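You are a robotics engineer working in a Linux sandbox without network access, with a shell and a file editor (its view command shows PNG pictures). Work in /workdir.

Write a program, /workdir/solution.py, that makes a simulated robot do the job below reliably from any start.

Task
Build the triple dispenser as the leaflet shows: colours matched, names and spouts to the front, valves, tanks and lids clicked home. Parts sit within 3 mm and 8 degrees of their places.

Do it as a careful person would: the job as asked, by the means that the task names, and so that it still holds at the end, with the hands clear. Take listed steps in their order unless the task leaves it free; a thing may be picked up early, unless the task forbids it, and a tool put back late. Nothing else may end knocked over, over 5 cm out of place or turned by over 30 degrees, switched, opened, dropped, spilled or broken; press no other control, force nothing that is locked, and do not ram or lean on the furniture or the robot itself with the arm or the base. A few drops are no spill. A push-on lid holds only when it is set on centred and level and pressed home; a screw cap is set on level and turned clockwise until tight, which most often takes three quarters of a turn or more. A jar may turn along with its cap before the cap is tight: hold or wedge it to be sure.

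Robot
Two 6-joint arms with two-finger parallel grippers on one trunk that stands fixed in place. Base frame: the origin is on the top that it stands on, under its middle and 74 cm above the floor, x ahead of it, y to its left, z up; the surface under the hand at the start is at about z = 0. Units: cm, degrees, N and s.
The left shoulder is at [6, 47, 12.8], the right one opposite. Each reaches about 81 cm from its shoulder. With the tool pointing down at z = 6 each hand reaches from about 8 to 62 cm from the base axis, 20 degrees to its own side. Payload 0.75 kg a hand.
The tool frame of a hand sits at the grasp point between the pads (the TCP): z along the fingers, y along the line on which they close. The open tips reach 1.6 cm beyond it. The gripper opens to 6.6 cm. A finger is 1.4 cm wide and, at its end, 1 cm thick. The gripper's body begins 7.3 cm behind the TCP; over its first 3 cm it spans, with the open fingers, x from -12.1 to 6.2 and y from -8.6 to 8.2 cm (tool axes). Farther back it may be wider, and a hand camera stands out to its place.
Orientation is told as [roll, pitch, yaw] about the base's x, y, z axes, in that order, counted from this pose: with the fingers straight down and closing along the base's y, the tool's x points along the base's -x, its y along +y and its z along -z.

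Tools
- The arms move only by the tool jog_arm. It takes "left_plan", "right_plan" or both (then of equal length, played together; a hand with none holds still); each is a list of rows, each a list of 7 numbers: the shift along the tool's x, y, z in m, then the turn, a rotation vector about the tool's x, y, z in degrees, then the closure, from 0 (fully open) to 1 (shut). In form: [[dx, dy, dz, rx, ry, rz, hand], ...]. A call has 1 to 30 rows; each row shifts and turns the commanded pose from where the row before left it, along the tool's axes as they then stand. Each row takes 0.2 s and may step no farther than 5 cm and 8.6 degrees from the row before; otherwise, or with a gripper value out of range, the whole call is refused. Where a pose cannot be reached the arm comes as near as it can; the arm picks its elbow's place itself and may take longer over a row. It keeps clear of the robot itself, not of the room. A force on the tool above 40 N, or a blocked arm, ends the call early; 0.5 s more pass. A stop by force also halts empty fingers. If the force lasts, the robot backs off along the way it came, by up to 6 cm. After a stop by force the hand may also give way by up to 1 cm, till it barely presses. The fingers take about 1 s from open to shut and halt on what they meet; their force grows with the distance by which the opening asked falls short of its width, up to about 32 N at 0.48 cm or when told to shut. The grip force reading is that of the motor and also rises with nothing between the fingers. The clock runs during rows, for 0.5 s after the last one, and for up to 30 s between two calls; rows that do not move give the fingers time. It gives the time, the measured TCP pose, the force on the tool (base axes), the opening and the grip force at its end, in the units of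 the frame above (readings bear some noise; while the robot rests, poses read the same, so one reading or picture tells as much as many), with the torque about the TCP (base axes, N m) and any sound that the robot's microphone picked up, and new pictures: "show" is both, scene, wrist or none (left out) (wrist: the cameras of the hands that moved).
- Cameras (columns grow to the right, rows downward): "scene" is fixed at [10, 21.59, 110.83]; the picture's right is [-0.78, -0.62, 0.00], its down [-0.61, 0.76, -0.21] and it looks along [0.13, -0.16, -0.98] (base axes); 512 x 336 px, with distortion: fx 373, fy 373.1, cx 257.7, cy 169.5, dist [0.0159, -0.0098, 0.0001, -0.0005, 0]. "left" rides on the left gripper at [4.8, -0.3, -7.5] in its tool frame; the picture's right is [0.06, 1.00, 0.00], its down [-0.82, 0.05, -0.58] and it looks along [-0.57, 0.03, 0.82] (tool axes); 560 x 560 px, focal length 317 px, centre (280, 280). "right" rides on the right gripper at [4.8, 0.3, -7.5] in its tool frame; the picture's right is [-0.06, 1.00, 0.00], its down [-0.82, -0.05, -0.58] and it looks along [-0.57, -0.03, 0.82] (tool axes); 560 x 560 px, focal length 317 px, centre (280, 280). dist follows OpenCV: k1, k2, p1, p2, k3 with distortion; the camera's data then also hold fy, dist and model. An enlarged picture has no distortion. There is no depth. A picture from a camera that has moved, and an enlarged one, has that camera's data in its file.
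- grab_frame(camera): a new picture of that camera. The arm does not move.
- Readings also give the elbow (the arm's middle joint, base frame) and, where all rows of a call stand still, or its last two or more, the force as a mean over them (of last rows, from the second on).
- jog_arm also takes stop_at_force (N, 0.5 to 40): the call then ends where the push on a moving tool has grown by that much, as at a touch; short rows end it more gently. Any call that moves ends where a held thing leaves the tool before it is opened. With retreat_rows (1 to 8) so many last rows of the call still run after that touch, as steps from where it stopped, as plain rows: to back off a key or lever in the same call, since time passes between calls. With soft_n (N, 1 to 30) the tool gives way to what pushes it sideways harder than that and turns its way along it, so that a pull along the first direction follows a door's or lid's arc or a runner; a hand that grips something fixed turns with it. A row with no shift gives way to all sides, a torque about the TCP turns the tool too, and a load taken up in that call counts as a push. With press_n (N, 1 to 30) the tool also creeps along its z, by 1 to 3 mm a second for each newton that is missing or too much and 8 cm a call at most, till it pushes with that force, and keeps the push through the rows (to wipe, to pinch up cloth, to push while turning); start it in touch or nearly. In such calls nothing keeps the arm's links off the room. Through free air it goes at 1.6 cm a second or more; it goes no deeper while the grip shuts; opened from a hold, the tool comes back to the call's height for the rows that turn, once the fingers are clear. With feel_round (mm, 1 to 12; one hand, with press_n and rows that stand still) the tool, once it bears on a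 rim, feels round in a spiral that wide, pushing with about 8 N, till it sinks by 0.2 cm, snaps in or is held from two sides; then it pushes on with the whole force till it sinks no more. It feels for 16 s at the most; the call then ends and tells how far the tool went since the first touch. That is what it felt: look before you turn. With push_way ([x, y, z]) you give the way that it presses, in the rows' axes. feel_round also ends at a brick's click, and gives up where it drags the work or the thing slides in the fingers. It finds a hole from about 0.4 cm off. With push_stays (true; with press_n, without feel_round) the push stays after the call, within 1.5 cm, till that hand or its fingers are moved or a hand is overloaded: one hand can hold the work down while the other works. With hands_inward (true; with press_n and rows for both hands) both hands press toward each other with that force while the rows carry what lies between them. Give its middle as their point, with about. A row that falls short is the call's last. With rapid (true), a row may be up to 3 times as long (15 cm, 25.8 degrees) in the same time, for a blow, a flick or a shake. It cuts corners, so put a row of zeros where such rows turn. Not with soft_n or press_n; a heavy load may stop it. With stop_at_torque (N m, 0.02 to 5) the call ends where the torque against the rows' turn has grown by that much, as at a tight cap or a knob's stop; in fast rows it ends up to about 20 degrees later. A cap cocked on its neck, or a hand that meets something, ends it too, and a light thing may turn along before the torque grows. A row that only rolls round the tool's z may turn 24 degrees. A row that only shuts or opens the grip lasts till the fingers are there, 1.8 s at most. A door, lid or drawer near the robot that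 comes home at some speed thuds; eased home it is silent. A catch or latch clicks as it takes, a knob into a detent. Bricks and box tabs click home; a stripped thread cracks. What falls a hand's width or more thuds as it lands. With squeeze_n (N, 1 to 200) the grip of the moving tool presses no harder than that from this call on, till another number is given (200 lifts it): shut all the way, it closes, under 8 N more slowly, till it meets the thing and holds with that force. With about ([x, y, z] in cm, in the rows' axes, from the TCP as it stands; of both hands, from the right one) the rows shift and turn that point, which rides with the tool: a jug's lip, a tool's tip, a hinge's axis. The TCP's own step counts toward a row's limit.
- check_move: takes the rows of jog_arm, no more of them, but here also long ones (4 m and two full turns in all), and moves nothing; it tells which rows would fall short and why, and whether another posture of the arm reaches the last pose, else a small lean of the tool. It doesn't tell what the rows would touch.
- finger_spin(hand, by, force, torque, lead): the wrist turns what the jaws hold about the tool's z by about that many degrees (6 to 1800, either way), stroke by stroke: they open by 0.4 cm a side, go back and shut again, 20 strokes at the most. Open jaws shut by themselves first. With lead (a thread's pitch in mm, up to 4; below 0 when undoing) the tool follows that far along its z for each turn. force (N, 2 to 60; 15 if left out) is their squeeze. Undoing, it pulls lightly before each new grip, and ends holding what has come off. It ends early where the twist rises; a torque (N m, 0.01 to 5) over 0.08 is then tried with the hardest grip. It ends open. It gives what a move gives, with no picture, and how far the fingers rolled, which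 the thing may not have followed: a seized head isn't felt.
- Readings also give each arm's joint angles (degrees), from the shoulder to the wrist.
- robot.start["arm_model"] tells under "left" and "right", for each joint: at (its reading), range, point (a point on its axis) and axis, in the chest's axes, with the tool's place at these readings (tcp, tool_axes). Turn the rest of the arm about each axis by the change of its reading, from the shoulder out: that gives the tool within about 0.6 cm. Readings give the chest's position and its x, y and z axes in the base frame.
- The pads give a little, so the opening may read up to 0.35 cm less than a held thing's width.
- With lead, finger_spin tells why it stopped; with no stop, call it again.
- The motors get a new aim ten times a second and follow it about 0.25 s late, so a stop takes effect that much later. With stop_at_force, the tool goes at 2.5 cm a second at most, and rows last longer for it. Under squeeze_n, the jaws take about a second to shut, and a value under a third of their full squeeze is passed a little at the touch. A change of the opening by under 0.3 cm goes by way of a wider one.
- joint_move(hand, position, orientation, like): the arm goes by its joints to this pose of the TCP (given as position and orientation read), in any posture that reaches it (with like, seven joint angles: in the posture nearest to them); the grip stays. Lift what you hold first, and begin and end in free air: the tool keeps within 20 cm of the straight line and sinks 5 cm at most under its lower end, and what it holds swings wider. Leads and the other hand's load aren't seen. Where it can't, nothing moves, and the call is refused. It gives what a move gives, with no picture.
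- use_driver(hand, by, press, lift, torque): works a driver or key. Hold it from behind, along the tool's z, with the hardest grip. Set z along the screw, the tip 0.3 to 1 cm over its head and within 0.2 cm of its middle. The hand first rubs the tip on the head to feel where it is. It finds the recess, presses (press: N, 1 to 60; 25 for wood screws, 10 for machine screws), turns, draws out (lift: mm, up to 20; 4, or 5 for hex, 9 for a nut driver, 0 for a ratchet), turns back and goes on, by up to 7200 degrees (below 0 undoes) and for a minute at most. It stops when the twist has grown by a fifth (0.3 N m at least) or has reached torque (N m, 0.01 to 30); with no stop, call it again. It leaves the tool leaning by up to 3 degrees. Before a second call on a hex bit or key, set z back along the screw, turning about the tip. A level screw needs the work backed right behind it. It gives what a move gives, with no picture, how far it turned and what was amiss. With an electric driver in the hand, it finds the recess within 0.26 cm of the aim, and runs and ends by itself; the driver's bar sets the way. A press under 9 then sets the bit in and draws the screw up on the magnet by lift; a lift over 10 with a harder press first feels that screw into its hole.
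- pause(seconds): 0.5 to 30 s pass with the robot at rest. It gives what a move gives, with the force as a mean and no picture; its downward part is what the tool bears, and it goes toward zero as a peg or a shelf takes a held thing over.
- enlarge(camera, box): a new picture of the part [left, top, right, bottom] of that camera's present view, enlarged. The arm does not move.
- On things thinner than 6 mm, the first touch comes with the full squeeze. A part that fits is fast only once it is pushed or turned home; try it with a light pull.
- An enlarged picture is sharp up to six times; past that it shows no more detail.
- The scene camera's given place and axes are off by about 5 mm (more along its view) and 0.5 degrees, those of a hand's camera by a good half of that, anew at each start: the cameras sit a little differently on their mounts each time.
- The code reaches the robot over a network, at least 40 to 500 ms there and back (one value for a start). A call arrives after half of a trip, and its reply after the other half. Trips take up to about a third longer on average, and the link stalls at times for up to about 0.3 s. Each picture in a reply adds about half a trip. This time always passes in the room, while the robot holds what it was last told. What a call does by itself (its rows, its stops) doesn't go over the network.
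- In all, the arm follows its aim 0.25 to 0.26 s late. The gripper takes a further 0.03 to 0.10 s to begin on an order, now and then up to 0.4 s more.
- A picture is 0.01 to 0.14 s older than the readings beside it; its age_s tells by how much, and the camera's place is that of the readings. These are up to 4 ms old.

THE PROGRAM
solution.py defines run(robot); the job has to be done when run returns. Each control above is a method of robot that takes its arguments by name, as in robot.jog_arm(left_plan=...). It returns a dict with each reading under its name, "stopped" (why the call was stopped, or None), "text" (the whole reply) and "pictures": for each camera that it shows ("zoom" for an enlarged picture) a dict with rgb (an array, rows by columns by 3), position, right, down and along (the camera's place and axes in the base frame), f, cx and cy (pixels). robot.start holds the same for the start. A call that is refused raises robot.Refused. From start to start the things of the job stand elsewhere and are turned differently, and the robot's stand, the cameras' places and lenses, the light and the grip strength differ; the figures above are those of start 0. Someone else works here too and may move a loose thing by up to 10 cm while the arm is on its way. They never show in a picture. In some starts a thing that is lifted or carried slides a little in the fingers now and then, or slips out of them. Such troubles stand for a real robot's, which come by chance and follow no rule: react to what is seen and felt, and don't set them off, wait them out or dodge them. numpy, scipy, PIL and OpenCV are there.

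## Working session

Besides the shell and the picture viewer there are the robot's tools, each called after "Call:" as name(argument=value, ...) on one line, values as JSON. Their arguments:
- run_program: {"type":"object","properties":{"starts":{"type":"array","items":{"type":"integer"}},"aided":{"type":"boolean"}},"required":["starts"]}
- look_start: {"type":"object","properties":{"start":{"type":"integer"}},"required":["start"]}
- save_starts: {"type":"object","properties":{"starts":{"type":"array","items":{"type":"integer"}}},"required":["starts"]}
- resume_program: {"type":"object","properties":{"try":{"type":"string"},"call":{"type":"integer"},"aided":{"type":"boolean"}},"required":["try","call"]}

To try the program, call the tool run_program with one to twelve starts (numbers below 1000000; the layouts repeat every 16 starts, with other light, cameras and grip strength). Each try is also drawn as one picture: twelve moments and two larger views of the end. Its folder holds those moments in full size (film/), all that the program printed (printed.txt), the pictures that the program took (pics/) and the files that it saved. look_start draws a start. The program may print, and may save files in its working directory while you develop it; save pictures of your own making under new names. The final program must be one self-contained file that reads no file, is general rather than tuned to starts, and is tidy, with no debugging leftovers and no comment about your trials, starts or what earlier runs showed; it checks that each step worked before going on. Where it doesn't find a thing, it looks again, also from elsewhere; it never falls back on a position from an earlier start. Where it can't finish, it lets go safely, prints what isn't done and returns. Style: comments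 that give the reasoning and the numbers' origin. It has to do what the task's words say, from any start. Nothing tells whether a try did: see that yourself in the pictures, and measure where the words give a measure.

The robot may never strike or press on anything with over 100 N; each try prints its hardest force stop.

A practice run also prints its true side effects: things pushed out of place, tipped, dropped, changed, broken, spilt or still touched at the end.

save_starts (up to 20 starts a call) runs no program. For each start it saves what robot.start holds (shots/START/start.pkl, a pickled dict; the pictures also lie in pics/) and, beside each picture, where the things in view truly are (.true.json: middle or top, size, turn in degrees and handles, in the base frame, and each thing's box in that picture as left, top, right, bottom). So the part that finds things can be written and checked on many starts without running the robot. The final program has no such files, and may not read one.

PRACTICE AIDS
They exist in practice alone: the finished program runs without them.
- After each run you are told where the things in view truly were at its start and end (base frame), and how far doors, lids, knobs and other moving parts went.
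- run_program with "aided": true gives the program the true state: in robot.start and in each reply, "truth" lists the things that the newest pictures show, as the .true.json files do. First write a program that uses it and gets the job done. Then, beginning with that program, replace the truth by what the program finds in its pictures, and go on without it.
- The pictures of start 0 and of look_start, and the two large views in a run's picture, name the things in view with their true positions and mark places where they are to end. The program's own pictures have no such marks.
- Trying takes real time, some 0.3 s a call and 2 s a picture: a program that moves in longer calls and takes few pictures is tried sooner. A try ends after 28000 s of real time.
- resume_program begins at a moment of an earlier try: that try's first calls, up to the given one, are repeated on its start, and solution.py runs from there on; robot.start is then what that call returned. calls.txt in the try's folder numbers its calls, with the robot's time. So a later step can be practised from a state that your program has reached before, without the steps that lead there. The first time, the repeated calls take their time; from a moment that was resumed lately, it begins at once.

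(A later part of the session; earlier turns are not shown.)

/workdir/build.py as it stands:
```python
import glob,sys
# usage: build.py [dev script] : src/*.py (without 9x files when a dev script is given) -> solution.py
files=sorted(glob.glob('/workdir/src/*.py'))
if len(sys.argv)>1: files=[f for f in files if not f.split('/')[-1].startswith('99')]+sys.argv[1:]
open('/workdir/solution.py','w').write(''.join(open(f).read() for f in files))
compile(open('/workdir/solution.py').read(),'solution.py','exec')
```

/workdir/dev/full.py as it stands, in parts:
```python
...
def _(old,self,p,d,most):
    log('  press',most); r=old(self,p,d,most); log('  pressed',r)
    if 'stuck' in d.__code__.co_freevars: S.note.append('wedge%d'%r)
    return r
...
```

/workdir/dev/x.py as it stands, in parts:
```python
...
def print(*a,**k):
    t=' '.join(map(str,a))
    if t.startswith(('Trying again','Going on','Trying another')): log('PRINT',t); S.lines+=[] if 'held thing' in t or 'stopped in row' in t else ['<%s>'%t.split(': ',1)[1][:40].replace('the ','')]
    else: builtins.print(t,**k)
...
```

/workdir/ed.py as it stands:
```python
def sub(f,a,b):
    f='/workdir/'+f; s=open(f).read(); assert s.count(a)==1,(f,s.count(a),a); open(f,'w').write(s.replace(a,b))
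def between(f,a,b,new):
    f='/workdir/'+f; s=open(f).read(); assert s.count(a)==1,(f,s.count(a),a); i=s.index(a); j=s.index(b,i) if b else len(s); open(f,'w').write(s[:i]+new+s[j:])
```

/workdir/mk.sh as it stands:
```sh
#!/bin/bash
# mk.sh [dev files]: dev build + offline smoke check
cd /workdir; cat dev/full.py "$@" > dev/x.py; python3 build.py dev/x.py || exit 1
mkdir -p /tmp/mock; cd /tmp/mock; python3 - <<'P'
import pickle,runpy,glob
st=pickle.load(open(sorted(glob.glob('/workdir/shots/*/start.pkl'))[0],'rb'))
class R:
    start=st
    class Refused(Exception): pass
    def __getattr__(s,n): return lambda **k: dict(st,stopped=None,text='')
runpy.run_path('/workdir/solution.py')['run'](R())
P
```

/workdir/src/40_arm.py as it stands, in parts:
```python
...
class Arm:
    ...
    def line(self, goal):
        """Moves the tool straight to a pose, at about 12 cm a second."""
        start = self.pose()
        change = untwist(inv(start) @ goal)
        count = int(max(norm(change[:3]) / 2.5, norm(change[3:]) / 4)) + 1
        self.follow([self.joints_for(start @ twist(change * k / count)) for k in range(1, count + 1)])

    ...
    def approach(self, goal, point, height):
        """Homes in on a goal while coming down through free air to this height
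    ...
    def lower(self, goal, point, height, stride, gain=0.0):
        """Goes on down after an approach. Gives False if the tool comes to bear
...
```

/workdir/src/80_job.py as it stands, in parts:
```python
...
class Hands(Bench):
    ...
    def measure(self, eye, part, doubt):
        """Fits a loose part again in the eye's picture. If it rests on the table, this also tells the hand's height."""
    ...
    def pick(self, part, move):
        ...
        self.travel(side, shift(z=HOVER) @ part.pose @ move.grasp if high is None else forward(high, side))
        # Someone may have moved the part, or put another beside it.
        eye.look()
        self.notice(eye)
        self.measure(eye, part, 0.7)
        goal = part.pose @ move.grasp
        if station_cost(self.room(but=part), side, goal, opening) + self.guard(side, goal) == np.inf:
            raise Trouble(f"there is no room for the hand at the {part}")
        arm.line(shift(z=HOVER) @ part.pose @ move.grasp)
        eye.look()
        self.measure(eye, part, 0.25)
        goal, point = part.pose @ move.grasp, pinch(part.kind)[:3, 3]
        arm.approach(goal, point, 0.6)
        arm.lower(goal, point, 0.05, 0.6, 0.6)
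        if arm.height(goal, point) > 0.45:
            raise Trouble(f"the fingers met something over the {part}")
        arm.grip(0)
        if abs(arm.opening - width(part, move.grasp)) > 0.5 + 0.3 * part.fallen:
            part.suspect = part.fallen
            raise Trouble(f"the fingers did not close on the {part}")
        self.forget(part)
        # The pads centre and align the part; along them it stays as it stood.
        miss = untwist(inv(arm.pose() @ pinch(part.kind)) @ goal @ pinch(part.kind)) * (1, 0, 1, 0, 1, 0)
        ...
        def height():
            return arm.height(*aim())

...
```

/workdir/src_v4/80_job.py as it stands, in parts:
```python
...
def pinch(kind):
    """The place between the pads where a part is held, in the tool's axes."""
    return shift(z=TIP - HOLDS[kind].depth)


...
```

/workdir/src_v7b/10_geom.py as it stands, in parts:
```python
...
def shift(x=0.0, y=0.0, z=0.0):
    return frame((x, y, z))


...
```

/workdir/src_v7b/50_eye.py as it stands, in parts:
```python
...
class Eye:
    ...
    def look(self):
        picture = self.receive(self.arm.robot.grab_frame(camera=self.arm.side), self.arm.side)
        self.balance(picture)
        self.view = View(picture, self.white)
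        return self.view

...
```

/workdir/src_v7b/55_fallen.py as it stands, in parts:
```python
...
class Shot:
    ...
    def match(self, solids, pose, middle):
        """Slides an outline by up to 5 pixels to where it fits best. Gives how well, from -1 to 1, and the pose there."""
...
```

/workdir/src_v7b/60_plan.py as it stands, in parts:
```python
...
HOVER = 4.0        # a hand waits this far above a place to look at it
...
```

```bash
cd /workdir && cat > e.py <<'P'
from ed import *
sub('dev/full.py',"if 'stuck' in d.__code__.co_freevars:","if hasattr(d,'__code__') and 'stuck' in d.__code__.co_freevars:")
P
python3 e.py; ./mk.sh 2>&1 | tail -1; f=runs/065_start227/detail.txt; n=$(grep -n '== orange plate' $f | head -1 | cut -d: -f1); sed -n "$n,\$p" $f | grep -v 'held moved' | awk '/^  press /{p=1} /pressed/{p=0} {if(!p || c++%4==0)print}' | head -150 | cut -c1-150
```

```text
owed 0 1.000 cpu 12
== orange plate [51.43 -4.09] right tilt -16 cost 1.9 -> orange t111 c48 [ 63.09  31.00  84.18   9.11  50.77 -31.33]
      fit 8 table c50 61 1.00 [-0.00 -0.04  0.05  0.01 -0.02  0.01] [0.02 0.04 0.08]
      fit 9 table c52 72 1.00 [-0.01  0.01 -0.00  0.00  0.07  0.12] [0.01 0.03 0.05]
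  approach (0.6,) from [-0.32  0.05  3.34 -0.45  0.71  0.22]
    c53 [-0.22 -0.07  2.13 -0.81  0.61  0.12] F [3.10 3.20 2.10] step [ 0.04 -0.15  2.68 -0.59 -2.40]
    c54 [-0.36 -0.31  0.33 -1.27  0.82 -0.07] F [5.60 5.50 1.00] step [ 0.00  0.02  1.52 -0.26 -1.99]
  lower [0.05 0.60 0.60] from [-0.36 -0.31  0.33 -1.27  0.82 -0.07] drag 2.1
    c55 [-0.16 -0.05  0.39 -0.94 -0.01 -0.16] F [1.20 0.90 0.30] step [ 0.00  0.13  0.39 -0.09 -1.29]
    c56 [ 0.04  0.09  0.35 -0.43 -0.54 -0.17] F [3.20 3.10 1.60] step [-0.00  0.07  0.57 -0.16 -0.91]
    c57 [-0.09 -0.04 -0.50 -0.80 -0.28 -0.20] F [5.40 5.70 1.10] step [-0.00  0.04  0.49 -0.06 -0.41]
      fit 10 held c60 64 0.88 [0.01 0.09 0.08 0.18 0.07 0.18] [0.01 0.05 0.05]
      fit 11 base True c62 202 0.92 [-0.03 -0.02 -0.08 -0.32  0.11 -0.19] [0.02 0.01 0.03]
      fit 12 held c62 52 0.75 [-0.00 -0.03  0.02  0.35 -0.11  0.01] [0.01 0.04 0.04]
      fit 13 base True c65 207 0.92 [ 0.01 -0.03  0.01 -0.20  0.06 -0.08] [0.01 0.01 0.03]
      fit 14 held c65 54 0.78 [-0.00 -0.01  0.02  0.02 -0.03  0.00] [0.01 0.04 0.04]
  approach (1.8,) from [-0.11  0.06  4.06  0.27 -0.30  0.45]
    c66 [-0.22 -0.39  2.87 -0.64  0.09 -0.09] F [0.60 1.20 2.20] step [ 0.01  0.60  1.79 -0.20 -0.91]
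    c67 [-0.26 -0.55  1.80 -1.06  0.25 -0.22] F [0.10 0.10 1.30] step [-0.00  0.63  1.00  0.10 -1.41]
      fit 15 base True c68 163 0.98 [-0.00 -0.03 -0.05 -0.08  0.08 -0.05] [0.01 0.02 0.06]
      fit 16 held c68 119 0.95 [ 0.01  0.00  0.00 -0.07  0.10 -0.07] [0.01 0.03 0.02]
      fit 17 base True c71 195 0.93 [-0.01  0.02 -0.01 -0.03 -0.01 -0.03] [0.01 0.01 0.03]
      fit 18 held c71 53 0.74 [-0.00 -0.01  0.00 -0.06  0.01  0.05] [0.01 0.03 0.03]
  approach (1.8,) from [-0.13 -0.33  3.71 -0.52 -0.14  0.17]
    c72 [-0.08 -0.16  2.87 -0.56  0.19  0.04] F [0.50 1.40 2.10] step [ 0.07  0.71  0.73  0.19 -1.29]
    c73 [-0.07 -0.11  2.27 -0.18  0.07 -0.09] F [0.90 1.90 2.30] step [-0.00  0.44  0.40  0.11 -1.13]
    c74 [-0.04 -0.03  1.82 -0.09  0.06 -0.13] F [0.60 1.30 1.90] step [-0.00  0.47  0.18  0.05 -0.73]
      fit 19 base True c75 208 0.98 [ 0.00 -0.04 -0.03 -0.27  0.07 -0.04] [0.01 0.02 0.04]
      fit 20 held c75 143 0.96 [ 0.00  0.02 -0.01  0.22  0.03  0.02] [0.01 0.02 0.02]
  lower [0.70 0.37 0.60] from [-0.09 -0.13  1.76 -0.00  0.02 -0.03] drag 2.3
    c76 [-0.05  0.01  1.33  0.03  0.07 -0.11] F [0.50 1.40 1.90] step [-0.00  0.41  0.11  0.03 -0.60]
    c77 [ 0.02  0.05  0.98  0.13 -0.04 -0.07] F [1.10 1.60 2.00] step [ 0.00  0.31  0.23 -0.03 -0.53]
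    c78 [ 0.03  0.08  0.75  0.22 -0.04 -0.10] F [0.60 1.60 2.30] step [ 0.00  0.20  0.22  0.03 -0.36]
  lower [0.08 0.40] from [ 0.03  0.08  0.75  0.22 -0.04 -0.10] drag 2.3
    c79 [ 0.04  0.06  0.61  0.21 -0.15 -0.15] F [-0.10 -1.00 12.80] step [ 0.00  0.33  0.26  0.07 -0.59]
    c80 [ 0.03  0.06  0.61  0.31 -0.15 -0.16] F [0.60 0.80 9.00] step [-0.00 -0.21 -0.17 -0.04  0.38]
  blocked
  press 12
    c84 [ 0.03  0.06  0.61  0.52 -0.25 -0.01] F [ 2.10  5.10 14.90] step [ 0.00  0.21  0.16 -0.02 -0.00]
  pressed False
      fit 21 base True c87 200 0.95 [-0.01  0.01 -0.03 -0.10  0.03 -0.02] [0.01 0.01 0.03]
      fit 22 held c87 49 0.82 [-0.00 -0.01  0.01  0.00  0.00  0.05] [0.01 0.03 0.03]
  approach (1.8,) from [-0.10  0.09  3.78 -0.21  0.19  0.06]
    c88 [-0.05  0.13  3.25 -0.04  0.15 -0.08] F [0.70 1.70 2.10] step [ 0.01  0.30  0.85 -0.19 -1.29]
    c89 [ 0.02 -0.03  2.48 -0.05  0.03 -0.10] F [0.70 2.00 2.40] step [-0.00  0.34  0.89 -0.12 -1.28]
    c90 [ 0.06 -0.02  1.73 -0.08 -0.09 -0.30] F [0.80 1.80 2.30] step [-0.00  0.52  0.51  0.18 -1.04]
      fit 23 base True c91 225 0.92 [ 0.00 -0.02 -0.02 -0.17 -0.01 -0.07] [0.01 0.02 0.04]
      fit 24 held c91 141 0.84 [-0.00 -0.00  0.00 -0.16  0.07 -0.02] [0.01 0.02 0.02]
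  lower [0.70 0.37 0.60] from [ 0.02 -0.12  1.67 -0.32 -0.08 -0.24] drag 2.4
    c92 [ 0.10 -0.01  1.31 -0.31 -0.14  0.14] F [0.50 1.60 2.00] step [-0.00  0.35  0.20  0.20 -0.63]
    c93 [ 0.03 -0.04  0.90  0.08 -0.16  0.06] F [0.90 1.90 1.80] step [-0.00  0.22  0.41  0.25 -0.68]
    c94 [ 0.03 -0.06  0.80  0.07 -0.26  0.02] F [1.20 1.80 2.20] step [ 0.00  0.22  0.05  0.11 -0.23]
    c95 [ 0.01 -0.04  0.76  0.17 -0.17  0.03] F [ 0.40 -1.50  5.20] step [-0.00  0.13  0.02  0.13 -0.17]
    c96 [ 0.01 -0.03  0.76  0.17 -0.17  0.03] F [-0.30 -1.30  6.70] step [-0.00 -0.05 -0.04 -0.01  0.09]
  blocked
    c99 [-0.02  0.08  0.71  0.57 -0.07  0.02] F [1.90 4.50 8.50] step [ 0.00  0.21  0.16 -0.02 -0.00]
    c103 [-0.07  0.18  0.63  0.77 -0.17  0.17] F [ 2.20  5.40 13.70] step [ 0.00  0.21  0.16 -0.02 -0.00]
  pressed False
      fit 25 base True c107 198 0.94 [-0.00  0.00 -0.04 -0.09 -0.02 -0.04] [0.01 0.01 0.03]
      fit 26 held c107 52 0.77 [-0.00 -0.00  0.01  0.01 -0.01  0.02] [0.01 0.03 0.03]
  approach (1.8,) from [-0.04 -0.35  3.93  0.03  0.07 -0.11]
    c108 [0.05 0.00 3.26 0.54 0.02 0.11] F [0.60 1.10 1.90] step [ 0.02  0.78  0.25  0.40 -1.30]
    c109 [0.01 0.08 2.49 0.32 0.20 0.01] F [1.10 1.60 2.00] step [-0.00  0.64  0.36  0.18 -0.75]
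    c110 [-0.08 -0.00  1.74  0.29  0.27 -0.14] F [1.20 1.60 2.20] step [-0.00  0.47  0.57  0.04 -0.94]
      fit 27 base True c111 218 0.99 [ 0.00 -0.04 -0.02 -0.24  0.05 -0.11] [0.01 0.01 0.04]
      fit 28 held c111 109 0.97 [ 0.00  0.01 -0.01 -0.04  0.02  0.06] [0.01 0.03 0.03]
  lower [0.70 0.37 0.60] from [-0.11 -0.07  1.67  0.16  0.18 -0.04] drag 2.2
    c112 [-0.06  0.03  1.34  0.15  0.26  0.02] F [0.10 1.20 2.10] step [ 0.00  0.39  0.11 -0.07 -0.54]
    c113 [-0.01  0.12  1.00  0.34  0.15 -0.06] F [0.90 1.60 2.00] step [-0.00  0.30  0.24 -0.07 -0.53]
    c114 [-0.00 -0.02  0.64 -0.04  0.04  0.30] F [1.00 1.90 2.20] step [ 0.00  0.19  0.27 -0.09 -0.36]
  lower [0.08 0.40] from [-0.00  0.12  0.64 -0.04  0.04  0.30] drag 2.2
    c115 [-0.00  0.12  0.59 -0.05  0.04  0.30] F [-1.10 -2.30 11.10] step [ 0.00  0.33  0.26  0.07 -0.58]
    c116 [-0.00  0.12  0.60 -0.05  0.04  0.30] F [0.30 0.60 8.50] step [-0.00 -0.29 -0.23 -0.06  0.51]
  blocked
    c118 [ 0.00  0.12  0.59 -0.05 -0.05  0.27] F [ 0.20 -0.10 11.30] step [ 0.00  0.21  0.16 -0.02 -0.00]
  pressed False
      fit 29 base True c123 198 0.94 [-0.01 -0.04 -0.03 -0.16  0.06 -0.05] [0.01 0.01 0.03]
      fit 30 held c123 49 0.73 [-0.00 -0.00  0.00  0.05 -0.04  0.01] [0.01 0.03 0.03]
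  approach (1.8,) from [-0.37 -0.16  3.76 -0.14  0.09  0.13]
    c124 [-0.03  0.10  3.11  0.11 -0.28  0.02] F [0.70 1.20 2.00] step [-0.09  0.70  0.22 -0.48 -1.24]
    c125 [ 0.06 -0.01  2.47  0.09 -0.40 -0.08] F [0.40 1.30 2.20] step [-0.00  0.42  0.58 -0.08 -0.89]
    c126 [ 0.01 -0.16  1.51 -0.52 -0.14 -0.14] F [-0.40 -1.40  0.90] step [-0.00  0.57  0.38  0.22 -0.79]
      fit 31 base True c127 200 0.99 [-0.00 -0.02  0.01 -0.07 -0.09 -0.01] [0.01 0.02 0.05]
      fit 32 held c127 142 0.99 [-0.01 -0.01  0.02 -0.36  0.16 -0.10] [0.01 0.03 0.02]
  lower [0.70 0.37 0.60] from [-0.06 -0.26  1.48 -0.97 -0.02 -0.23] drag 2.2
    c128 [ 0.09  0.00  1.35 -0.29 -0.28 -0.36] F [0.90 1.00 1.80] step [-0.00  0.36  0.21  0.22 -0.91]
    c129 [ 0.06  0.15  1.02 -0.07 -0.29  0.09] F [0.50 1.00 1.80] step [ 0.00  0.23  0.39  0.23 -0.65]
    c130 [-0.01  0.03  0.69 -0.27 -0.21  0.10] F [0.90 2.00 2.40] step [ 0.00  0.15  0.34  0.01 -0.36]
  lower [0.08 0.40] from [ 0.13  0.02  0.69 -0.27 -0.21  0.10] drag 2.2
    c131 [ 0.12  0.08  0.60 -0.07 -0.21  0.17] F [-0.30  0.40  8.20] step [ 0.00  0.33  0.26  0.07 -0.59]
    c132 [ 0.12  0.09  0.60  0.03 -0.21  0.16] F [-0.20 -0.40  7.80] step [ 0.00 -0.26 -0.20 -0.05  0.46]
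  blocked
    c133 [ 0.12  0.09  0.60  0.03 -0.21  0.16] F [-0.10  0.50  7.40] step [-0.00  0.21  0.16 -0.02 -0.00]
    c137 [ 0.10  0.09  0.61  0.04 -0.11  0.19] F [-0.50  0.00 14.60] step [-0.00  0.21  0.16 -0.02 -0.00]
  pressed False
      fit 33 base True c140 195 0.94 [-0.02  0.01 -0.02 -0.06 -0.01 -0.01] [0.01 0.01 0.03]
      fit 34 held c140 51 0.78 [-0.00 -0.00 -0.00  0.00 -0.01  0.01] [0.01 0.03 0.03]
  approach (1.8,) from [ 0.14 -0.22  3.75 -0.48  0.12 -0.37]
    c141 [-0.06  0.06  3.18  0.05  0.16 -0.22] F [0.60 1.30 2.20] step [ 0.10  0.51  0.54  0.63 -1.24]
    c142 [-0.01  0.10  2.48  0.03  0.05 -0.22] F [1.00 1.40 2.30] step [-0.00  0.45  0.62 -0.08 -1.08]
    c143 [-0.07 -0.01  1.82  0.03  0.02 -0.10] F [1.10 1.40 2.00] step [-0.00  0.41  0.68 -0.01 -1.07]
      fit 35 base True c144 214 1.00 [-0.00 -0.04 -0.01 -0.11  0.06 -0.04] [0.01 0.02 0.04]
      fit 36 held c144 105 0.97 [ 0.01  0.01 -0.01  0.12  0.04  0.00] [0.01 0.03 0.03]
  lower [0.70 0.37 0.60] from [-0.11 -0.10  1.77  0.10  0.00 -0.07] drag 2.3
    c145 [-0.01  0.02  1.31  0.10  0.11 -0.08] F [0.00 0.50 2.10] step [ 0.00  0.41  0.11 -0.04 -0.58]
    c146 [ 0.02  0.06  1.00  0.21 -0.10  0.33] F [0.70 1.70 1.90] step [ 0.00  0.29  0.26  0.02 -0.53]
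    c147 [ 0.06  0.01  0.68  0.20 -0.21  0.26] F [1.20 1.80 2.70] step [ 0.00  0.22  0.22  0.03 -0.35]
  lower [0.08 0.40] from [-0.08  0.01  0.68  0.20 -0.21  0.26] drag 2.3
    c148 [-0.05  0.08  0.58  0.40 -0.31  0.21] F [ 0.50 -1.00  8.10] step [ 0.00  0.33  0.26  0.07 -0.59]
    c149 [-0.05  0.09  0.58  0.49 -0.31  0.20] F [0.00 1.00 7.80] step [-0.00 -0.25 -0.19 -0.05  0.44]
  blocked
    c152 [-0.05  0.08  0.58  0.60 -0.21  0.22] F [ 2.10  3.30 12.80] step [ 0.00  0.21  0.16 -0.02 -0.00]
  pressed False
      fit 37 held c159 64 0.34 [ 0.00  0.03 -0.01  0.10 -0.09 -0.01] [0.01 0.04 0.04]
      fit 38 sought c159 56 0.98 [ 0.01 -0.17 -0.10 -4.50  0.26  0.14] [0.01 0.06 0.06]
  approach (0.9,) from [-0.01  0.29  4.22  3.77 -0.68  0.54]
    c160 [-0.96  0.28  1.86  2.09  0.85  0.76] F [ 1.50  1.40 -0.90] step [ 0.64 -0.08  2.95 -0.43 -1.13]
    c161 [-0.59 -0.13  1.55  1.07 -0.02  0.34] F [4.80 4.40 1.30] step [-0.00  0.07  2.04 -1.55 -1.72]
    c162 [-0.06 -0.01  1.39  1.36 -1.28  0.09] F [3.10 2.50 1.70] step [-0.00  0.13  1.00 -0.46 -2.08]
    c163 [-0.03  0.01  0.93  1.46 -1.38 -0.01] F [3.50 3.10 1.90] step [-0.00  0.12  0.68 -0.04 -0.84]
  lower [-1.83  0.35  0.30] from [-0.03  0.01  0.93  1.46 -1.38 -0.01] drag 1.9
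    c164 [-0.04 -0.01  0.47  1.45 -1.38 -0.17] F [3.40 2.50 1.70] step [-0.00  0.12  0.41  0.00 -0.50]
    c165 [-0.02 -0.01  0.32  1.45 -1.38 -0.18] F [-0.40 -0.40  1.30] step [ 0.00  0.15  0.34  0.00 -0.47]
    c166 [ 0.03  0.03  0.01  1.54 -1.57 -0.28] F [2.70 2.40 2.80] step [ 0.00  0.16  0.32  0.01 -0.44]
    c167 [ 0.07  0.14 -0.00  1.83 -1.76 -0.36] F [5.80 4.50 9.40] step [ 0.00  0.18  0.27  0.02 -0.36]
    c168 [ 0.06  0.14  0.02  1.83 -1.76 -0.36] F [-2.30 -2.20  3.90] step [-0.00 -0.11 -0.42 -0.03  0.53]
  blocked
TROUBLE the orange plate does not go in ['try', 'try', 'try', 'wedge0', 'try', 'wedge0', 'try', 'wedge0', 'try', 'wedge0', 'try', 'wedge0', 'sought']
PRINT Trying again: the orange plate does not go in.
SNAPSHOT plate 170

== orange plate [51.49 -3.96] right tilt -24 cost 2.5 -> orange t285 c170 [ 61.61  27.83  91.78  17.12  40.17 -38.99]
      fit 39 table c172 62 1.00 [ 0.00 -0.00  0.12  0.07 -0.12 -0.00] [0.02 0.09 0.12]
      fit 40 table c174 72 1.00 [ 0.03  0.03 -0.03  0.01 -0.34 -0.00] [0.01 0.04 0.06]
  approach (0.6,) from [-0.19 -0.13  4.05  0.03 -0.10  0.02]
    c175 [-0.17 -0.01  2.95  0.05  0.20  0.33] F [2.20 1.90 2.40] step [ 0.09  2.77  1.71  0.18 -1.57]
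    c176 [-0.15 -0.03  2.10  0.03  0.39  0.02] F [2.00 2.00 2.20] step [-0.00  0.46  0.61 -0.06 -1.16]
    c177 [ 0.07 -0.06  1.34 -0.08  0.02 -0.31] F [1.80 1.50 2.20] step [-0.00  0.48  0.53  0.00 -1.10]
    c178 [-0.03 -0.03  0.57 -0.17  0.19  0.11] F [2.30 1.40 2.50] step [-0.00  0.34  0.82  0.37 -1.06]
  lower [0.05 0.60 0.60] from [-0.03 -0.03  0.57 -0.17  0.19  0.11] drag 2.5
    c179 [-0.00 -0.04 -0.04 -0.27  0.37  0.05] F [-0.80 -0.50  1.60] step [ 0.00  0.24  0.57  0.16 -0.87]
      fit 41 held c182 62 0.90 [0.00 0.17 0.03 0.46 0.12 0.10] [0.02 0.04 0.04]
      fit 42 base True c184 251 0.94 [-0.02 -0.03 -0.01 -0.07 -0.03 -0.07] [0.01 0.01 0.02]
      fit 43 held c184 57 0.68 [-0.00 -0.02  0.01  0.19  0.03  0.09] [0.02 0.04 0.04]
  approach (1.8,) from [ 0.09  0.03  4.10 -0.01 -0.14  0.19]
    c185 [ 0.06  0.17  3.29  0.07 -0.09  0.04] F [1.00 1.50 2.20] step [ 0.03  0.50  0.78  0.44 -1.22]
    c186 [-0.02 -0.00  2.56  0.04 -0.12 -0.04] F [0.90 1.30 2.30] step [-0.00  0.37  0.92  0.24 -1.22]
    c187 [-0.01  0.03  1.92  0.03 -0.14 -0.10] F [1.10 1.40 2.20] step [-0.00  0.67  0.47  0.24 -1.06]
      fit 44 base True c188 260 0.98 [-0.01 -0.04 -0.01 -0.14  0.02 -0.01] [0.01 0.02 0.03]
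      fit 45 held c188 104 0.73 [ 0.01 -0.04  0.04 -0.28  0.10 -0.13] [0.01 0.04 0.03]
  lower [0.70 0.37 0.60] from [-0.05 -0.12  1.94 -0.29 -0.11 -0.14] drag 2.3
```

Call:
run_program(starts=[238,239])

```text
start 238: the program ran to its end; ended at 1008 s after 678 calls; force stops 0; side effects: none; picture: runs/066_start238/film.png
truly, at the start (base frame, cm): name plate middle [15.1, -24.1, 1.2], turned -147.0 degrees; rubber seal middle [40.6, 28.3, 0.5], turned -116.0 degrees; strainer middle [46.2, 16.9, 1.5], turned 22.0 degrees; name plate middle [42.3, -16.9, 1.2], turned 66.0 degrees; rubber seal middle [11.9, 35.0, 0.5], turned -78.0 degrees; strainer middle [57.7, -28.2, 1.5], turned -150.0 degrees; name plate middle [44.9, 2.1, 1.2], turned -71.0 degrees; rubber seal middle [58.1, 47.8, 0.5], turned 65.0 degrees; strainer middle [19.5, -5.0, 1.5], turned -97.0 degrees; dosing valve middle [25.8, 50.2, 2.6], turned -136.0 degrees; dispenser tank middle [42.0, 37.5, 4.0], turned -177.0 degrees; tank lid middle [43.5, -36.8, 1.2], turned 82.0 degrees; dosing valve middle [24.8, 27.8, 2.6], turned -59.0 degrees; dispenser tank middle [46.9, 47.7, 4.0], turned -87.0 degrees; tank lid middle [35.2, -13.8, 1.2], turned 34.0 degrees; dosing valve middle [30.8, 38.3, 2.6], turned -82.0 degrees
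truly, at the end (base frame, cm): name plate middle [27.3, 18.5, 1.8], turned -90.0 degrees; name plate middle [27.3, 10.0, 1.8], turned -90.0 degrees; rubber seal middle [36.5, 1.5, 6.9], turned -174.0 degrees; name plate middle [27.3, 1.5, 1.8], turned -90.0 degrees; dosing valve middle [35.2, 18.5, 5.4], turned -90.0 degrees; dispenser tank middle [36.5, 18.5, 10.4], turned 164.0 degrees; tank lid middle [36.5, 18.5, 14.8], turned -179.0 degrees; dosing valve middle [35.2, 10.0, 5.4], turned -90.0 degrees; dispenser tank middle [36.5, 10.0, 10.4], turned -149.0 degrees; tank lid middle [36.5, 10.0, 14.8], turned 54.0 degrees; dosing valve middle [35.2, 1.5, 5.4], turned -90.0 degrees; dispenser tank middle [36.5, 1.5, 10.4], turned -141.0 degrees; tank lid middle [36.5, 1.5, 14.8], turned 118.0 degrees
base [37.02 10.18 -0.03  0.65] n 18 least 13 fronts? 0 t 92.3
The dispenser is built.
!val c154 ; <orange valve is not where it was.>; sea l16 wedge1
owed 0 0.931 cpu 178

start 239: the program ran to its end; ended at 1532 s after 913 calls; force stops 0; side effects: none; picture: runs/066_start239/film.png
truly, at the start (base frame, cm): name plate middle [44.7, 4.0, 1.2], turned 117.0 degrees; rubber seal middle [39.5, 3.3, 0.5], turned -15.0 degrees; strainer middle [12.9, 10.2, 1.5], turned -65.0 degrees; name plate middle [46.2, -26.2, 1.2], turned -56.0 degrees; rubber seal middle [43.2, 22.0, 0.5], turned 27.0 degrees; strainer middle [26.4, -26.0, 1.5], turned -171.0 degrees; name plate middle [57.2, -13.1, 1.2], turned 23.0 degrees; rubber seal middle [51.1, 44.5, 0.5], turned 177.0 degrees; strainer middle [19.8, -18.2, 1.5], turned 87.0 degrees; dosing valve middle [34.9, 56.4, 2.6], turned 133.0 degrees; dispenser tank middle [35.9, 41.4, 4.0],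 turned -92.0 degrees; tank lid middle [33.3, -23.3, 1.2], turned -90.0 degrees; dosing valve middle [12.9, 32.7, 2.6], turned -90.0 degrees; dispenser tank middle [47.9, 51.1, 4.0], turned -98.0 degrees; tank lid middle [40.9, -4.6, 1.2], turned -84.0 degrees; dosing valve middle [19.8, 47.3, 2.6], turned -121.0 degrees
truly, at the end (base frame, cm): name plate middle [22.3, 23.5, 1.8], turned -90.0 degrees; name plate middle [22.3, 15.0, 1.8], turned -90.0 degrees; name plate middle [22.3, 6.5, 1.8], turned -90.0 degrees; dosing valve middle [30.2, 23.5, 5.4], turned -90.0 degrees; dispenser tank middle [31.5, 23.5, 10.4], turned -113.0 degrees; tank lid middle [31.5, 23.5, 14.8], turned -6.0 degrees; dosing valve middle [30.2, 15.0, 5.4], turned -90.0 degrees; dispenser tank middle [31.5, 15.0, 10.4], turned -161.0 degrees; tank lid middle [31.5, 15.0, 14.8], turned -62.0 degrees; dosing valve middle [30.2, 6.5, 5.4], turned -90.0 degrees; dispenser tank middle [31.5, 6.5, 10.4], turned -138.0 degrees; tank lid middle [31.5, 6.5, 14.8], turned 44.0 degrees
base [32.12 14.76 -0.06  0.61] n 18 least 16 fronts? 0 t 94.9
The dispenser is built.
!pla c54 ; <green plate is not where it was.>; !val c245 thud; X20^; X0; !val c332 ; <there is no room for hand at gre>; sea l0 pop wedge1 | PINCHb.v snap; o.tan l0 x2 | TOPt . snap, pop . PINCHo.v snap; !tan c621 ; X0
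owed 0 0.928 cpu 227
```

```bash
cd /workdir && sed -n 1,135p src/60_plan.py
```

```text
# ---------------------------------------------------------------------------
# Planning: where a hand fits, how it takes a part, and the way there.
# ---------------------------------------------------------------------------

TIP = 1.6          # the finger tips reach this far beyond the TCP


@functools.cache
def hand_points(opening):
    """Points all over the hand, in the tool's axes; the sizes come from the
    task's description and from pictures of the other hand."""
    def skin(xs, ys, zs, spacing):
        grid = np.stack(np.meshgrid(*[np.linspace(a, b, int(abs(b - a) / spacing) + 2) for a, b in (xs, ys, zs)]), -1)
        keep = np.ones(grid.shape[:3], bool)
        keep[1:-1, 1:-1, 1:-1] = False
        return grid[keep]

    points = [skin(both(2.5), both(8.5), (-10.4, -7.4), 2.2),          # finger rail
              skin((4, 6.3), both(1.2), (-9.7, -7.4), 2),              # camera
              skin((-12.5, -6.5), both(2.7), (-14.5, -9.6), 2.5),      # block opposite the camera
              skin((-4.3, 3.5), both(3.5), (-23, -10.4), 3)]           # wrist
    for z in np.r_[np.arange(TIP, -2, -0.6), -3, -3.9, -4.7, -5.6, -6.5]:
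        half, outer = (np.interp(-z, (-TIP, 1.5, 3, 3.9, 4.7, 7), sizes)
                       for sizes in ((0.7, 1.35, 2.1, 3, 3.1, 2.1), (1, 1.5, 2.1, 2.7, 3, 3)))
        points.append([(x, side * (opening / 2 + y), z) for x in (-half, 0, half) for y in (0.1, outer) for side in (-1, 1)])
    return np.concatenate(points)


class Room:
    """The things that an arm has to keep clear of. `guard` gives the added cost
    of a hand's pose for coming close to the robot itself."""

    FAR = 4.0

    def __init__(self, things, guard):
        self.solids, self.guard = [], guard
        for thing in things:
            for solid in thing.solids:
                corners, normals = apply(thing.pose, solid.corners), solid.planes[:, :3] @ thing.pose[:3, :3].T
                self.solids.append((corners.min(0), corners.max(0), normals, solid.planes[:, 3] - normals @ thing.pose[:3, 3]))
        self.low, self.high = (np.array([solid[k] for solid in self.solids]) for k in (0, 1))

    def distance(self, points, radius=0.0):
        """How near balls round these points come to any thing, up to FAR."""
        least, margin = self.FAR, self.FAR + radius
        for k in np.flatnonzero(((points.max(0) > self.low - margin) & (points.min(0) < self.high + margin)).all(1)):
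            low, high, normals, offsets = self.solids[k]
            near = points[((points > low - margin) & (points < high + margin)).all(1)]
            if len(near):
                least = min(least, (near @ normals.T + offsets).max(1).min() - radius)
        return least

    def clearance(self, q, side, points):
        """The least distance of the arm, with these points on its tool, from
        any thing, and the height of the lowest of the points."""
        _, shoulder, elbow, wrist, _, _, tool = links(q, side)
        points = apply(tool, points)
        limbs = np.r_[np.linspace(shoulder[:3, 3], elbow[:3, 3], 7)[4:], np.linspace(elbow[:3, 3], wrist[:3, 3], 8)]
        return np.array([min(self.distance(points), self.distance(limbs, 3.5)), points[:, 2].min()])


def posture_cost(q):
    """How awkward a posture is, or infinity outside the range that is used:
    the joints' limits less a margin, with elbow and wrist kept well bent."""
    if q is None or (q < (-120, -90, 27, -110, 20, -169)).any() or (q > (120, 66, 165, 110, 120, 169)).any():
        return np.inf
    return max(0, 48 - q[2]) / 12 + max(0, 40 - q[4]) / 15 + max(0, abs(q[5]) - 150) / 15


# Carried things pass over the tallest loose part (8 cm), wherever it may have been moved.
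CRUISE = 9.5


def ladder(room, side, pose, points):
    """The postures that lift the tool from a pose in steps of 1.5 cm, as far as there is room, each
    with the height of the tool's lowest point. Where it gets tight, the tool edges sideways."""
    rungs, needed = [], -np.inf
    for height in np.arange(0, 32, 1.5):
        best = -np.inf, None, None, None
        for step in ((0, 0), (0.6, 0), (-0.6, 0), (0, 0.6), (0, -0.6))[:5 if rungs else 1]:
            q = lifted(shift(*step) @ pose, height, side) if best[0] < 0.8 else None
            if q is not None and not (rungs and np.abs(q - rungs[-1][0]).max() > 40):
                gap, lowest = room.clearance(q, side, points)
                if gap > max(needed, best[0] + 0.1):
                    best = gap, q, lowest, shift(*step) @ pose
        gap, q, lowest, pose = best
        if q is None:
            break
        needed = needed if rungs else min(gap - 0.25, 0.45)
        rungs.append((q, lowest))
    return rungs


def passable(room, side, postures, points, gap, strict):
    """Whether the way through these postures keeps this gap from everything. Unless
    `strict`, it may begin and end with less, if that grows quickly from there."""
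    way = np.concatenate([np.linspace(a, b, int(np.abs(b - a) @ (0.5, 0.5, 0.4, 0.2, 0.2, 0.1)) + 2)
                          for a, b in zip(postures, postures[1:])])
    needed = np.tile((gap, CRUISE - 1), (len(way), 1))
    for k in () if strict else (0, len(way) - 1):
        growth = np.outer(np.abs(np.arange(len(way)) - k) - 2, (0.12, 0.3))
        needed = np.minimum(needed, room.clearance(way[k], side, points) + growth)
    return all((room.clearance(q, side, points) > least).all() for q, least in zip(way, needed))


# Shoulder, elbow, forearm roll and wrist of two high postures, 28 and 16 cm out.
DRAWN_IN = (-14, 88, 0, 105), (-36, 104, 0, 110)


def find_path(room, side, start, goal, points):
    """Joint waypoints from one pose to another: straight up, across, straight down. The crossing
    is at the lowest height that leaves room all round; failing that, the arm draws in to turn."""
    ladders = [ladder(room, side, pose, points) for pose in (start, goal)]
    if not all(ladders):
        return None
    # A fast shoulder trails its aim by up to 3 cm at the hand.
    rules = (3.2, True), (1.8, True), (1.8, False)
    for drawn, rule, level in itertools.product((None, *DRAWN_IN), rules, np.arange(CRUISE, 34, 2.0)):
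        tops = [next((k for k, (_, lowest) in enumerate(rungs) if lowest >= level), len(rungs) - 1) for rungs in ladders]
        up, down = ([q for q, _ in rungs[:top + 1]] for rungs, top in zip(ladders, tops))
        across = [up[-1], *([np.r_[q[0], drawn, q[5]] for q in (up[-1], down[-1])] if drawn else []), down[-1]]
        if passable(room, side, across, points, *rule):
            # Each corner comes twice, so that the arm catches up there.
            return up[:0:-2][::-1] + across + down[:0:-2] + down[:1]
    return None


# How each kind of part is taken: how far behind the tips it is pinched and how
# high the tips are on it. They stay above the rim or the tank that it goes into.
Hold = collections.namedtuple("Hold", "depth height")
HOLDS = {"plate": Hold(0.65, 1.1), "valve": Hold(1.0, 1.2), "seal": Hold(0.35, 0.22),
         "tank": Hold(1.2, 5.3), "strainer": Hold(0.45, 2.08), "lid": Hold(0.8, 0.55)}
# The hand's turns on a part that is not round, and their costs. A valve is taken by its sides,
```

```bash
cd /workdir && sed -n 30,149p src/20_models.py
```

```text
    return np.concatenate([np.c_[r * np.cos(a), r * np.sin(a), np.full(n, z)] for r, z in rings])


def both(half):
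    return -half, half


# The dispenser's own axes start on the table under the middle valve socket,
# with x to its back and y to its left. Its sizes come from close pictures.
COLOURS = ("blue", "green", "orange")
PITCH = 8.5        # from column to column
FLOOR = 0.6        # height of the floor of a name plate's slot
DECK = 2.8         # height of the floor of a valve's socket
SLOT_X = -9.2      # the row of slots lies this far before the sockets
SLOT_RIM, SOCKET_RIM = 0.8, 0.6      # the rims' heights


def socket(x, y, z, inner, height, colour):
    """A rim round an opening of these half sizes: 0.3 thick, with a chamfer of 0.12 inside."""
    a, b = inner
    section = (0, 0), (0, height - 0.12), (0.12, height), (0.3, height), (0.3, 0)
    bars = [[(s * (a + out), end, up) for out, up in section for end in both(b + 0.3)] for s in (-1, 1)]
    bars += [[(end, s * (b + out), up) for out, up in section for end in both(a + 0.3)] for s in (-1, 1)]
    return [Solid(np.add(bar, (x, y, z)), colour) for bar in bars]


def base_solids(columns):
    solids = [Solid(box(both(2.9), both(12.5), (0, DECK - 0.02))), Solid(box((-10.8, 2.9), both(12.5), (0, FLOOR - 0.02))),
              Solid(box((-7.6, -2.9), both(12), (0, FLOOR)), pale=True)]     # the steel drip tray
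    for colour, y in columns.items():
        solids += socket(0, y, DECK, (2.35, 2.35), SOCKET_RIM, colour)
        solids += socket(SLOT_X, y, FLOOR, (0.75, 2.75), SLOT_RIM, colour)
    return solids


# A part's axes start in the middle of its underside, its front towards -x.
@functools.cache
def part_solids(kind, colour):
    if kind == "plate":
        return [Solid(box(both(0.7), both(2.7), (0, 2.4), 0.15), colour)]
    if kind == "valve":
        return [Solid(box(both(2.3), both(2.3), (0, 3.6), 0.2), colour),
                Solid(lathe((0.7, 3.6), (0.7, 5.08), (0.58, 5.2), n=20), "white"),
                Solid(box((-2.9, -2.3), both(1.5), (2.0, 3.3))),
                Solid(box((-4.9, -2.3), both(0.35), (0.5, 1.9)))]
    if kind == "seal":
        return [Solid(lathe((1.3, 0), (1.3, 0.9)), "black")]
    if kind == "tank":
        return [Solid(lathe((2.4, 0), (2.4, 8.0)), colour)]
    if kind == "strainer":
        return [Solid(lathe((2.35, 2.89), (2.24, 3.0)), "white"),
                Solid(lathe((1.89, 3.0), (1.89, 3.01)), "white", hole=True),
                Solid(lathe((2.34, 1.8), (2.34, 2.87))),
                Solid(lathe((1.85, 0), (2.1, 0.8), (2.1, 1.8)))]
    return [Solid(lathe((2.7, 0), (2.7, 2.25), (2.55, 2.4)), colour)]


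def finger_solids(opening, margin=0.0):
    """Both fingers in the tool's axes, each a wedge with a bulge at its root.
    A section is (half width, inner face, outer face, z); the wedge's last
    3 cm are exact enough to tell where a hand camera sits."""
    wedge = [(0.515, 0.12, 0.315, 2.06), (1.34, 0.25, 1.5, -1.5)]
    shank = [(1.34, 0.25, 1.5, -1.5), (2.2, 0.35, 2.5, -4.3), (2.1, 0.6, 2.9, -7.0)]
    bulge = [(2.1, 0.3, 2.1, -3.0), (3.0, 0.4, 2.7, -3.9), (3.1, 0.4, 3.0, -4.7), (2.6, 0.5, 3.0, -5.6)]
    solids = []
    for sections, colour in ((wedge, "black"), (shank, None), (bulge, None)):
        corners = np.array([(s * (x + margin), opening / 2 + y, z + margin)
                            for x, inner, outer, z in sections
                            for y in (inner - margin, outer + margin) for s in (-1, 1)])
        solids += [Solid(corners * (1, side, 1), colour) for side in (-1, 1)]
    return solids


def leaflet_solids():
    """An A3 sheet folded like a tent, with its axes in the middle of its lower edge."""
    return [Solid([(x, y, z) for x, z in ((0, 0), (15.2, 26.3), (16, 0)) for y in both(21)], pale=True)]


def robot_solids():
    """The camera pole and the arms' feet."""
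    solids = [Solid(lathe((6, 0), (6, 4), (3.5, 8), (3.5, 50), n=12))]
    for y in both(47):
        solids += [Solid(lathe(*rings, n=12) + (6, y, 0)) for rings in (((11.5, 0), (11.5, 1.5)), ((8, 0), (7, 18)))]
    return solids


class Thing:
    """A part or a piece of the surroundings, and where it is."""

    def __init__(self, kind, colour, pose, solids=None):
        self.kind, self.colour, self.pose = kind, colour, pose
        self.solids = solids or part_solids(kind, colour)
        self.corners = np.concatenate([solid.corners for solid in self.solids])
        self.front_known = kind not in ("plate", "valve")
        self.evidence = 0.0                       # how surely it was seen
        self.failures = collections.Counter()     # of each (hand, tilt) that it was taken with
        self.relays = 0
        self.suspect = False                      # it may have fallen over, and has to be examined
        self.fallen = False                       # it does not stand upright on the table
        self.resting = True                       # it lies on nothing but the table
        self.column = None                        # where it is fitted

    def __str__(self):
        return f"{self.colour} {self.kind}" if self.colour in COLOURS else self.kind

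    def middle(self):
        corners = self.solids[0].corners
        return apply(self.pose, (corners.min(0) + corners.max(0)) / 2)

    def standing(self):
        return not (self.fallen or self.suspect)

    def lowest(self, pose):
        return apply(pose, self.corners)[:, 2].min()

    def shift_to(self, pose):
        """Takes on a better pose. Unless it has fallen, it stays upright and with its front the way that it was known."""
        step = {"plate": 180, "valve": 90}.get(self.kind)
        change = (heading(pose) - heading(self.pose) + step / 2) % step - step / 2 if step else 0
        self.pose = pose if self.fallen else shift(*pose[:3, 3]) @ turn(z=heading(self.pose) + change)
```

```bash
cd /workdir && cat > pk.py <<'P'
import re,glob,numpy as np,collections
num=lambda s:np.array([float(x) for x in re.findall(r'-?\d+\.\d+',s)])
R=[]
for f in sorted(sum((glob.glob('runs/%s_*/detail.txt'%r) for r in ('046','051','057','058','064','065','066')),[])):
    for blk in open(f).read().split('\n== ')[1:]:
        L=blk.split('\n'); m=re.match(r'(?:\w+ )?(plate|valve|seal|tank|strainer|lid) \[.*?\] (\w+) tilt (-?\d+).*-> (\w+|\[)',L[0])
        if not m or m[4]=='[': continue
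        h=None;end=None;stuck=[]
        for i,l in enumerate(L):
            if ' held c' in l and h is None:
                p=[x for x in L[:i] if re.match(r'    c\d|  lower',x)]
                if p: h=num(p[-1].split('from')[-1].split('[')[1])[2]
            if l.startswith('  pressed False'): stuck.append(num(L[i-1].split('[')[1])[2] if '[' in L[i-1] else np.nan)
            if l.startswith(('DONE','TROUBLE')): end=l; break
        if h is not None and end: R.append((m[1],int(m[3]),h,end,stuck,f))
for k in ('plate','valve','seal','tank','strainer','lid'):
    h=np.array([r[2] for r in R if r[0]==k]); print(k,len(h),np.percentile(h,[0,2,10,50,90,100]).round(2))
for r in R:
    if r[0]=='plate' and (r[2]<-.25 or 'wedge0' in r[3]): print(r[5][5:17],r[1],r[2],r[3][:70],np.round(r[4],2))
P
python3 pk.py
```

```text
plate 164 [-0.52 -0.23 -0.11  0.03  0.09  0.12]
valve 128 [-0.28 -0.11 -0.04  0.04  0.1   0.13]
seal 127 [-0.14 -0.09 -0.05  0.04  0.11  0.39]
tank 129 [-0.19 -0.14 -0.04  0.04  0.1   0.12]
strainer 126 [-0.4  -0.3  -0.15  0.02  0.09  0.13]
lid 126 [-0.44 -0.36 -0.13  0.02  0.1   0.13]
046_start141 0 0.12 DONE o.pla r0 x3 sought wedge0 [0.36]
051_start159 0 -0.11 DONE o.pla l0 wedge0 [0.36]
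051_start167 -8 -0.28 DONE b.pla l-8  []
057_start400 0 -0.01 DONE o.pla l0 wedge0 ease15>6 [0.27]
058_start210 16 -0.52 DONE b.pla l16 wedge0 ease15>1 [nan]
065_start227 -16 -0.5 TROUBLE the orange plate does not go in ['try', 'try', 'try', 'wedge0' [0.61 0.62 0.6  0.61 0.58]
065_start230 0 0.02 DONE b.pla l0 wedge0 ease16>1 [0.27]
065_start233 0 0.06 DONE b.pla l0 x2 wedge0 ease16>9 [0.28]
065_start234 -8 -0.17 DONE b.pla r-8 wedge0 ease16>8 [0.45]
```

```bash
cd /workdir && cat > e.py <<'P'
from ed import *
sub('src/80_job.py','''        arm.line(shift(z=HOVER) @ part.pose @ move.grasp)
        eye.look()
        self.measure(eye, part, 0.25)
        goal, point = part.pose @ move.grasp, pinch(part.kind)[:3, 3]
        arm.approach(goal, point, 0.6)
        arm.lower(goal, point, 0.05, 0.6, 0.6)
        if arm.height''','''        for _ in range(2):
            arm.line(shift(z=HOVER) @ part.pose @ move.grasp)
            eye.look()
            self.measure(eye, part, 0.25)
            goal, point = part.pose @ move.grasp, pinch(part.kind)[:3, 3]
            arm.approach(goal, point, 0.6)
            arm.lower(goal, point, 0.05, 0.6, 0.6)
            # A joint that sticks and jumps may overshoot. 0.3 cm too deep on a plate, the tips would meet its slot's rim.
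            if arm.height(goal, point) > -0.25:
                break
        if arm.height''')
P
python3 e.py; ./mk.sh 2>&1 | tail -1
```

```text
owed 0 1.000 cpu 12
```

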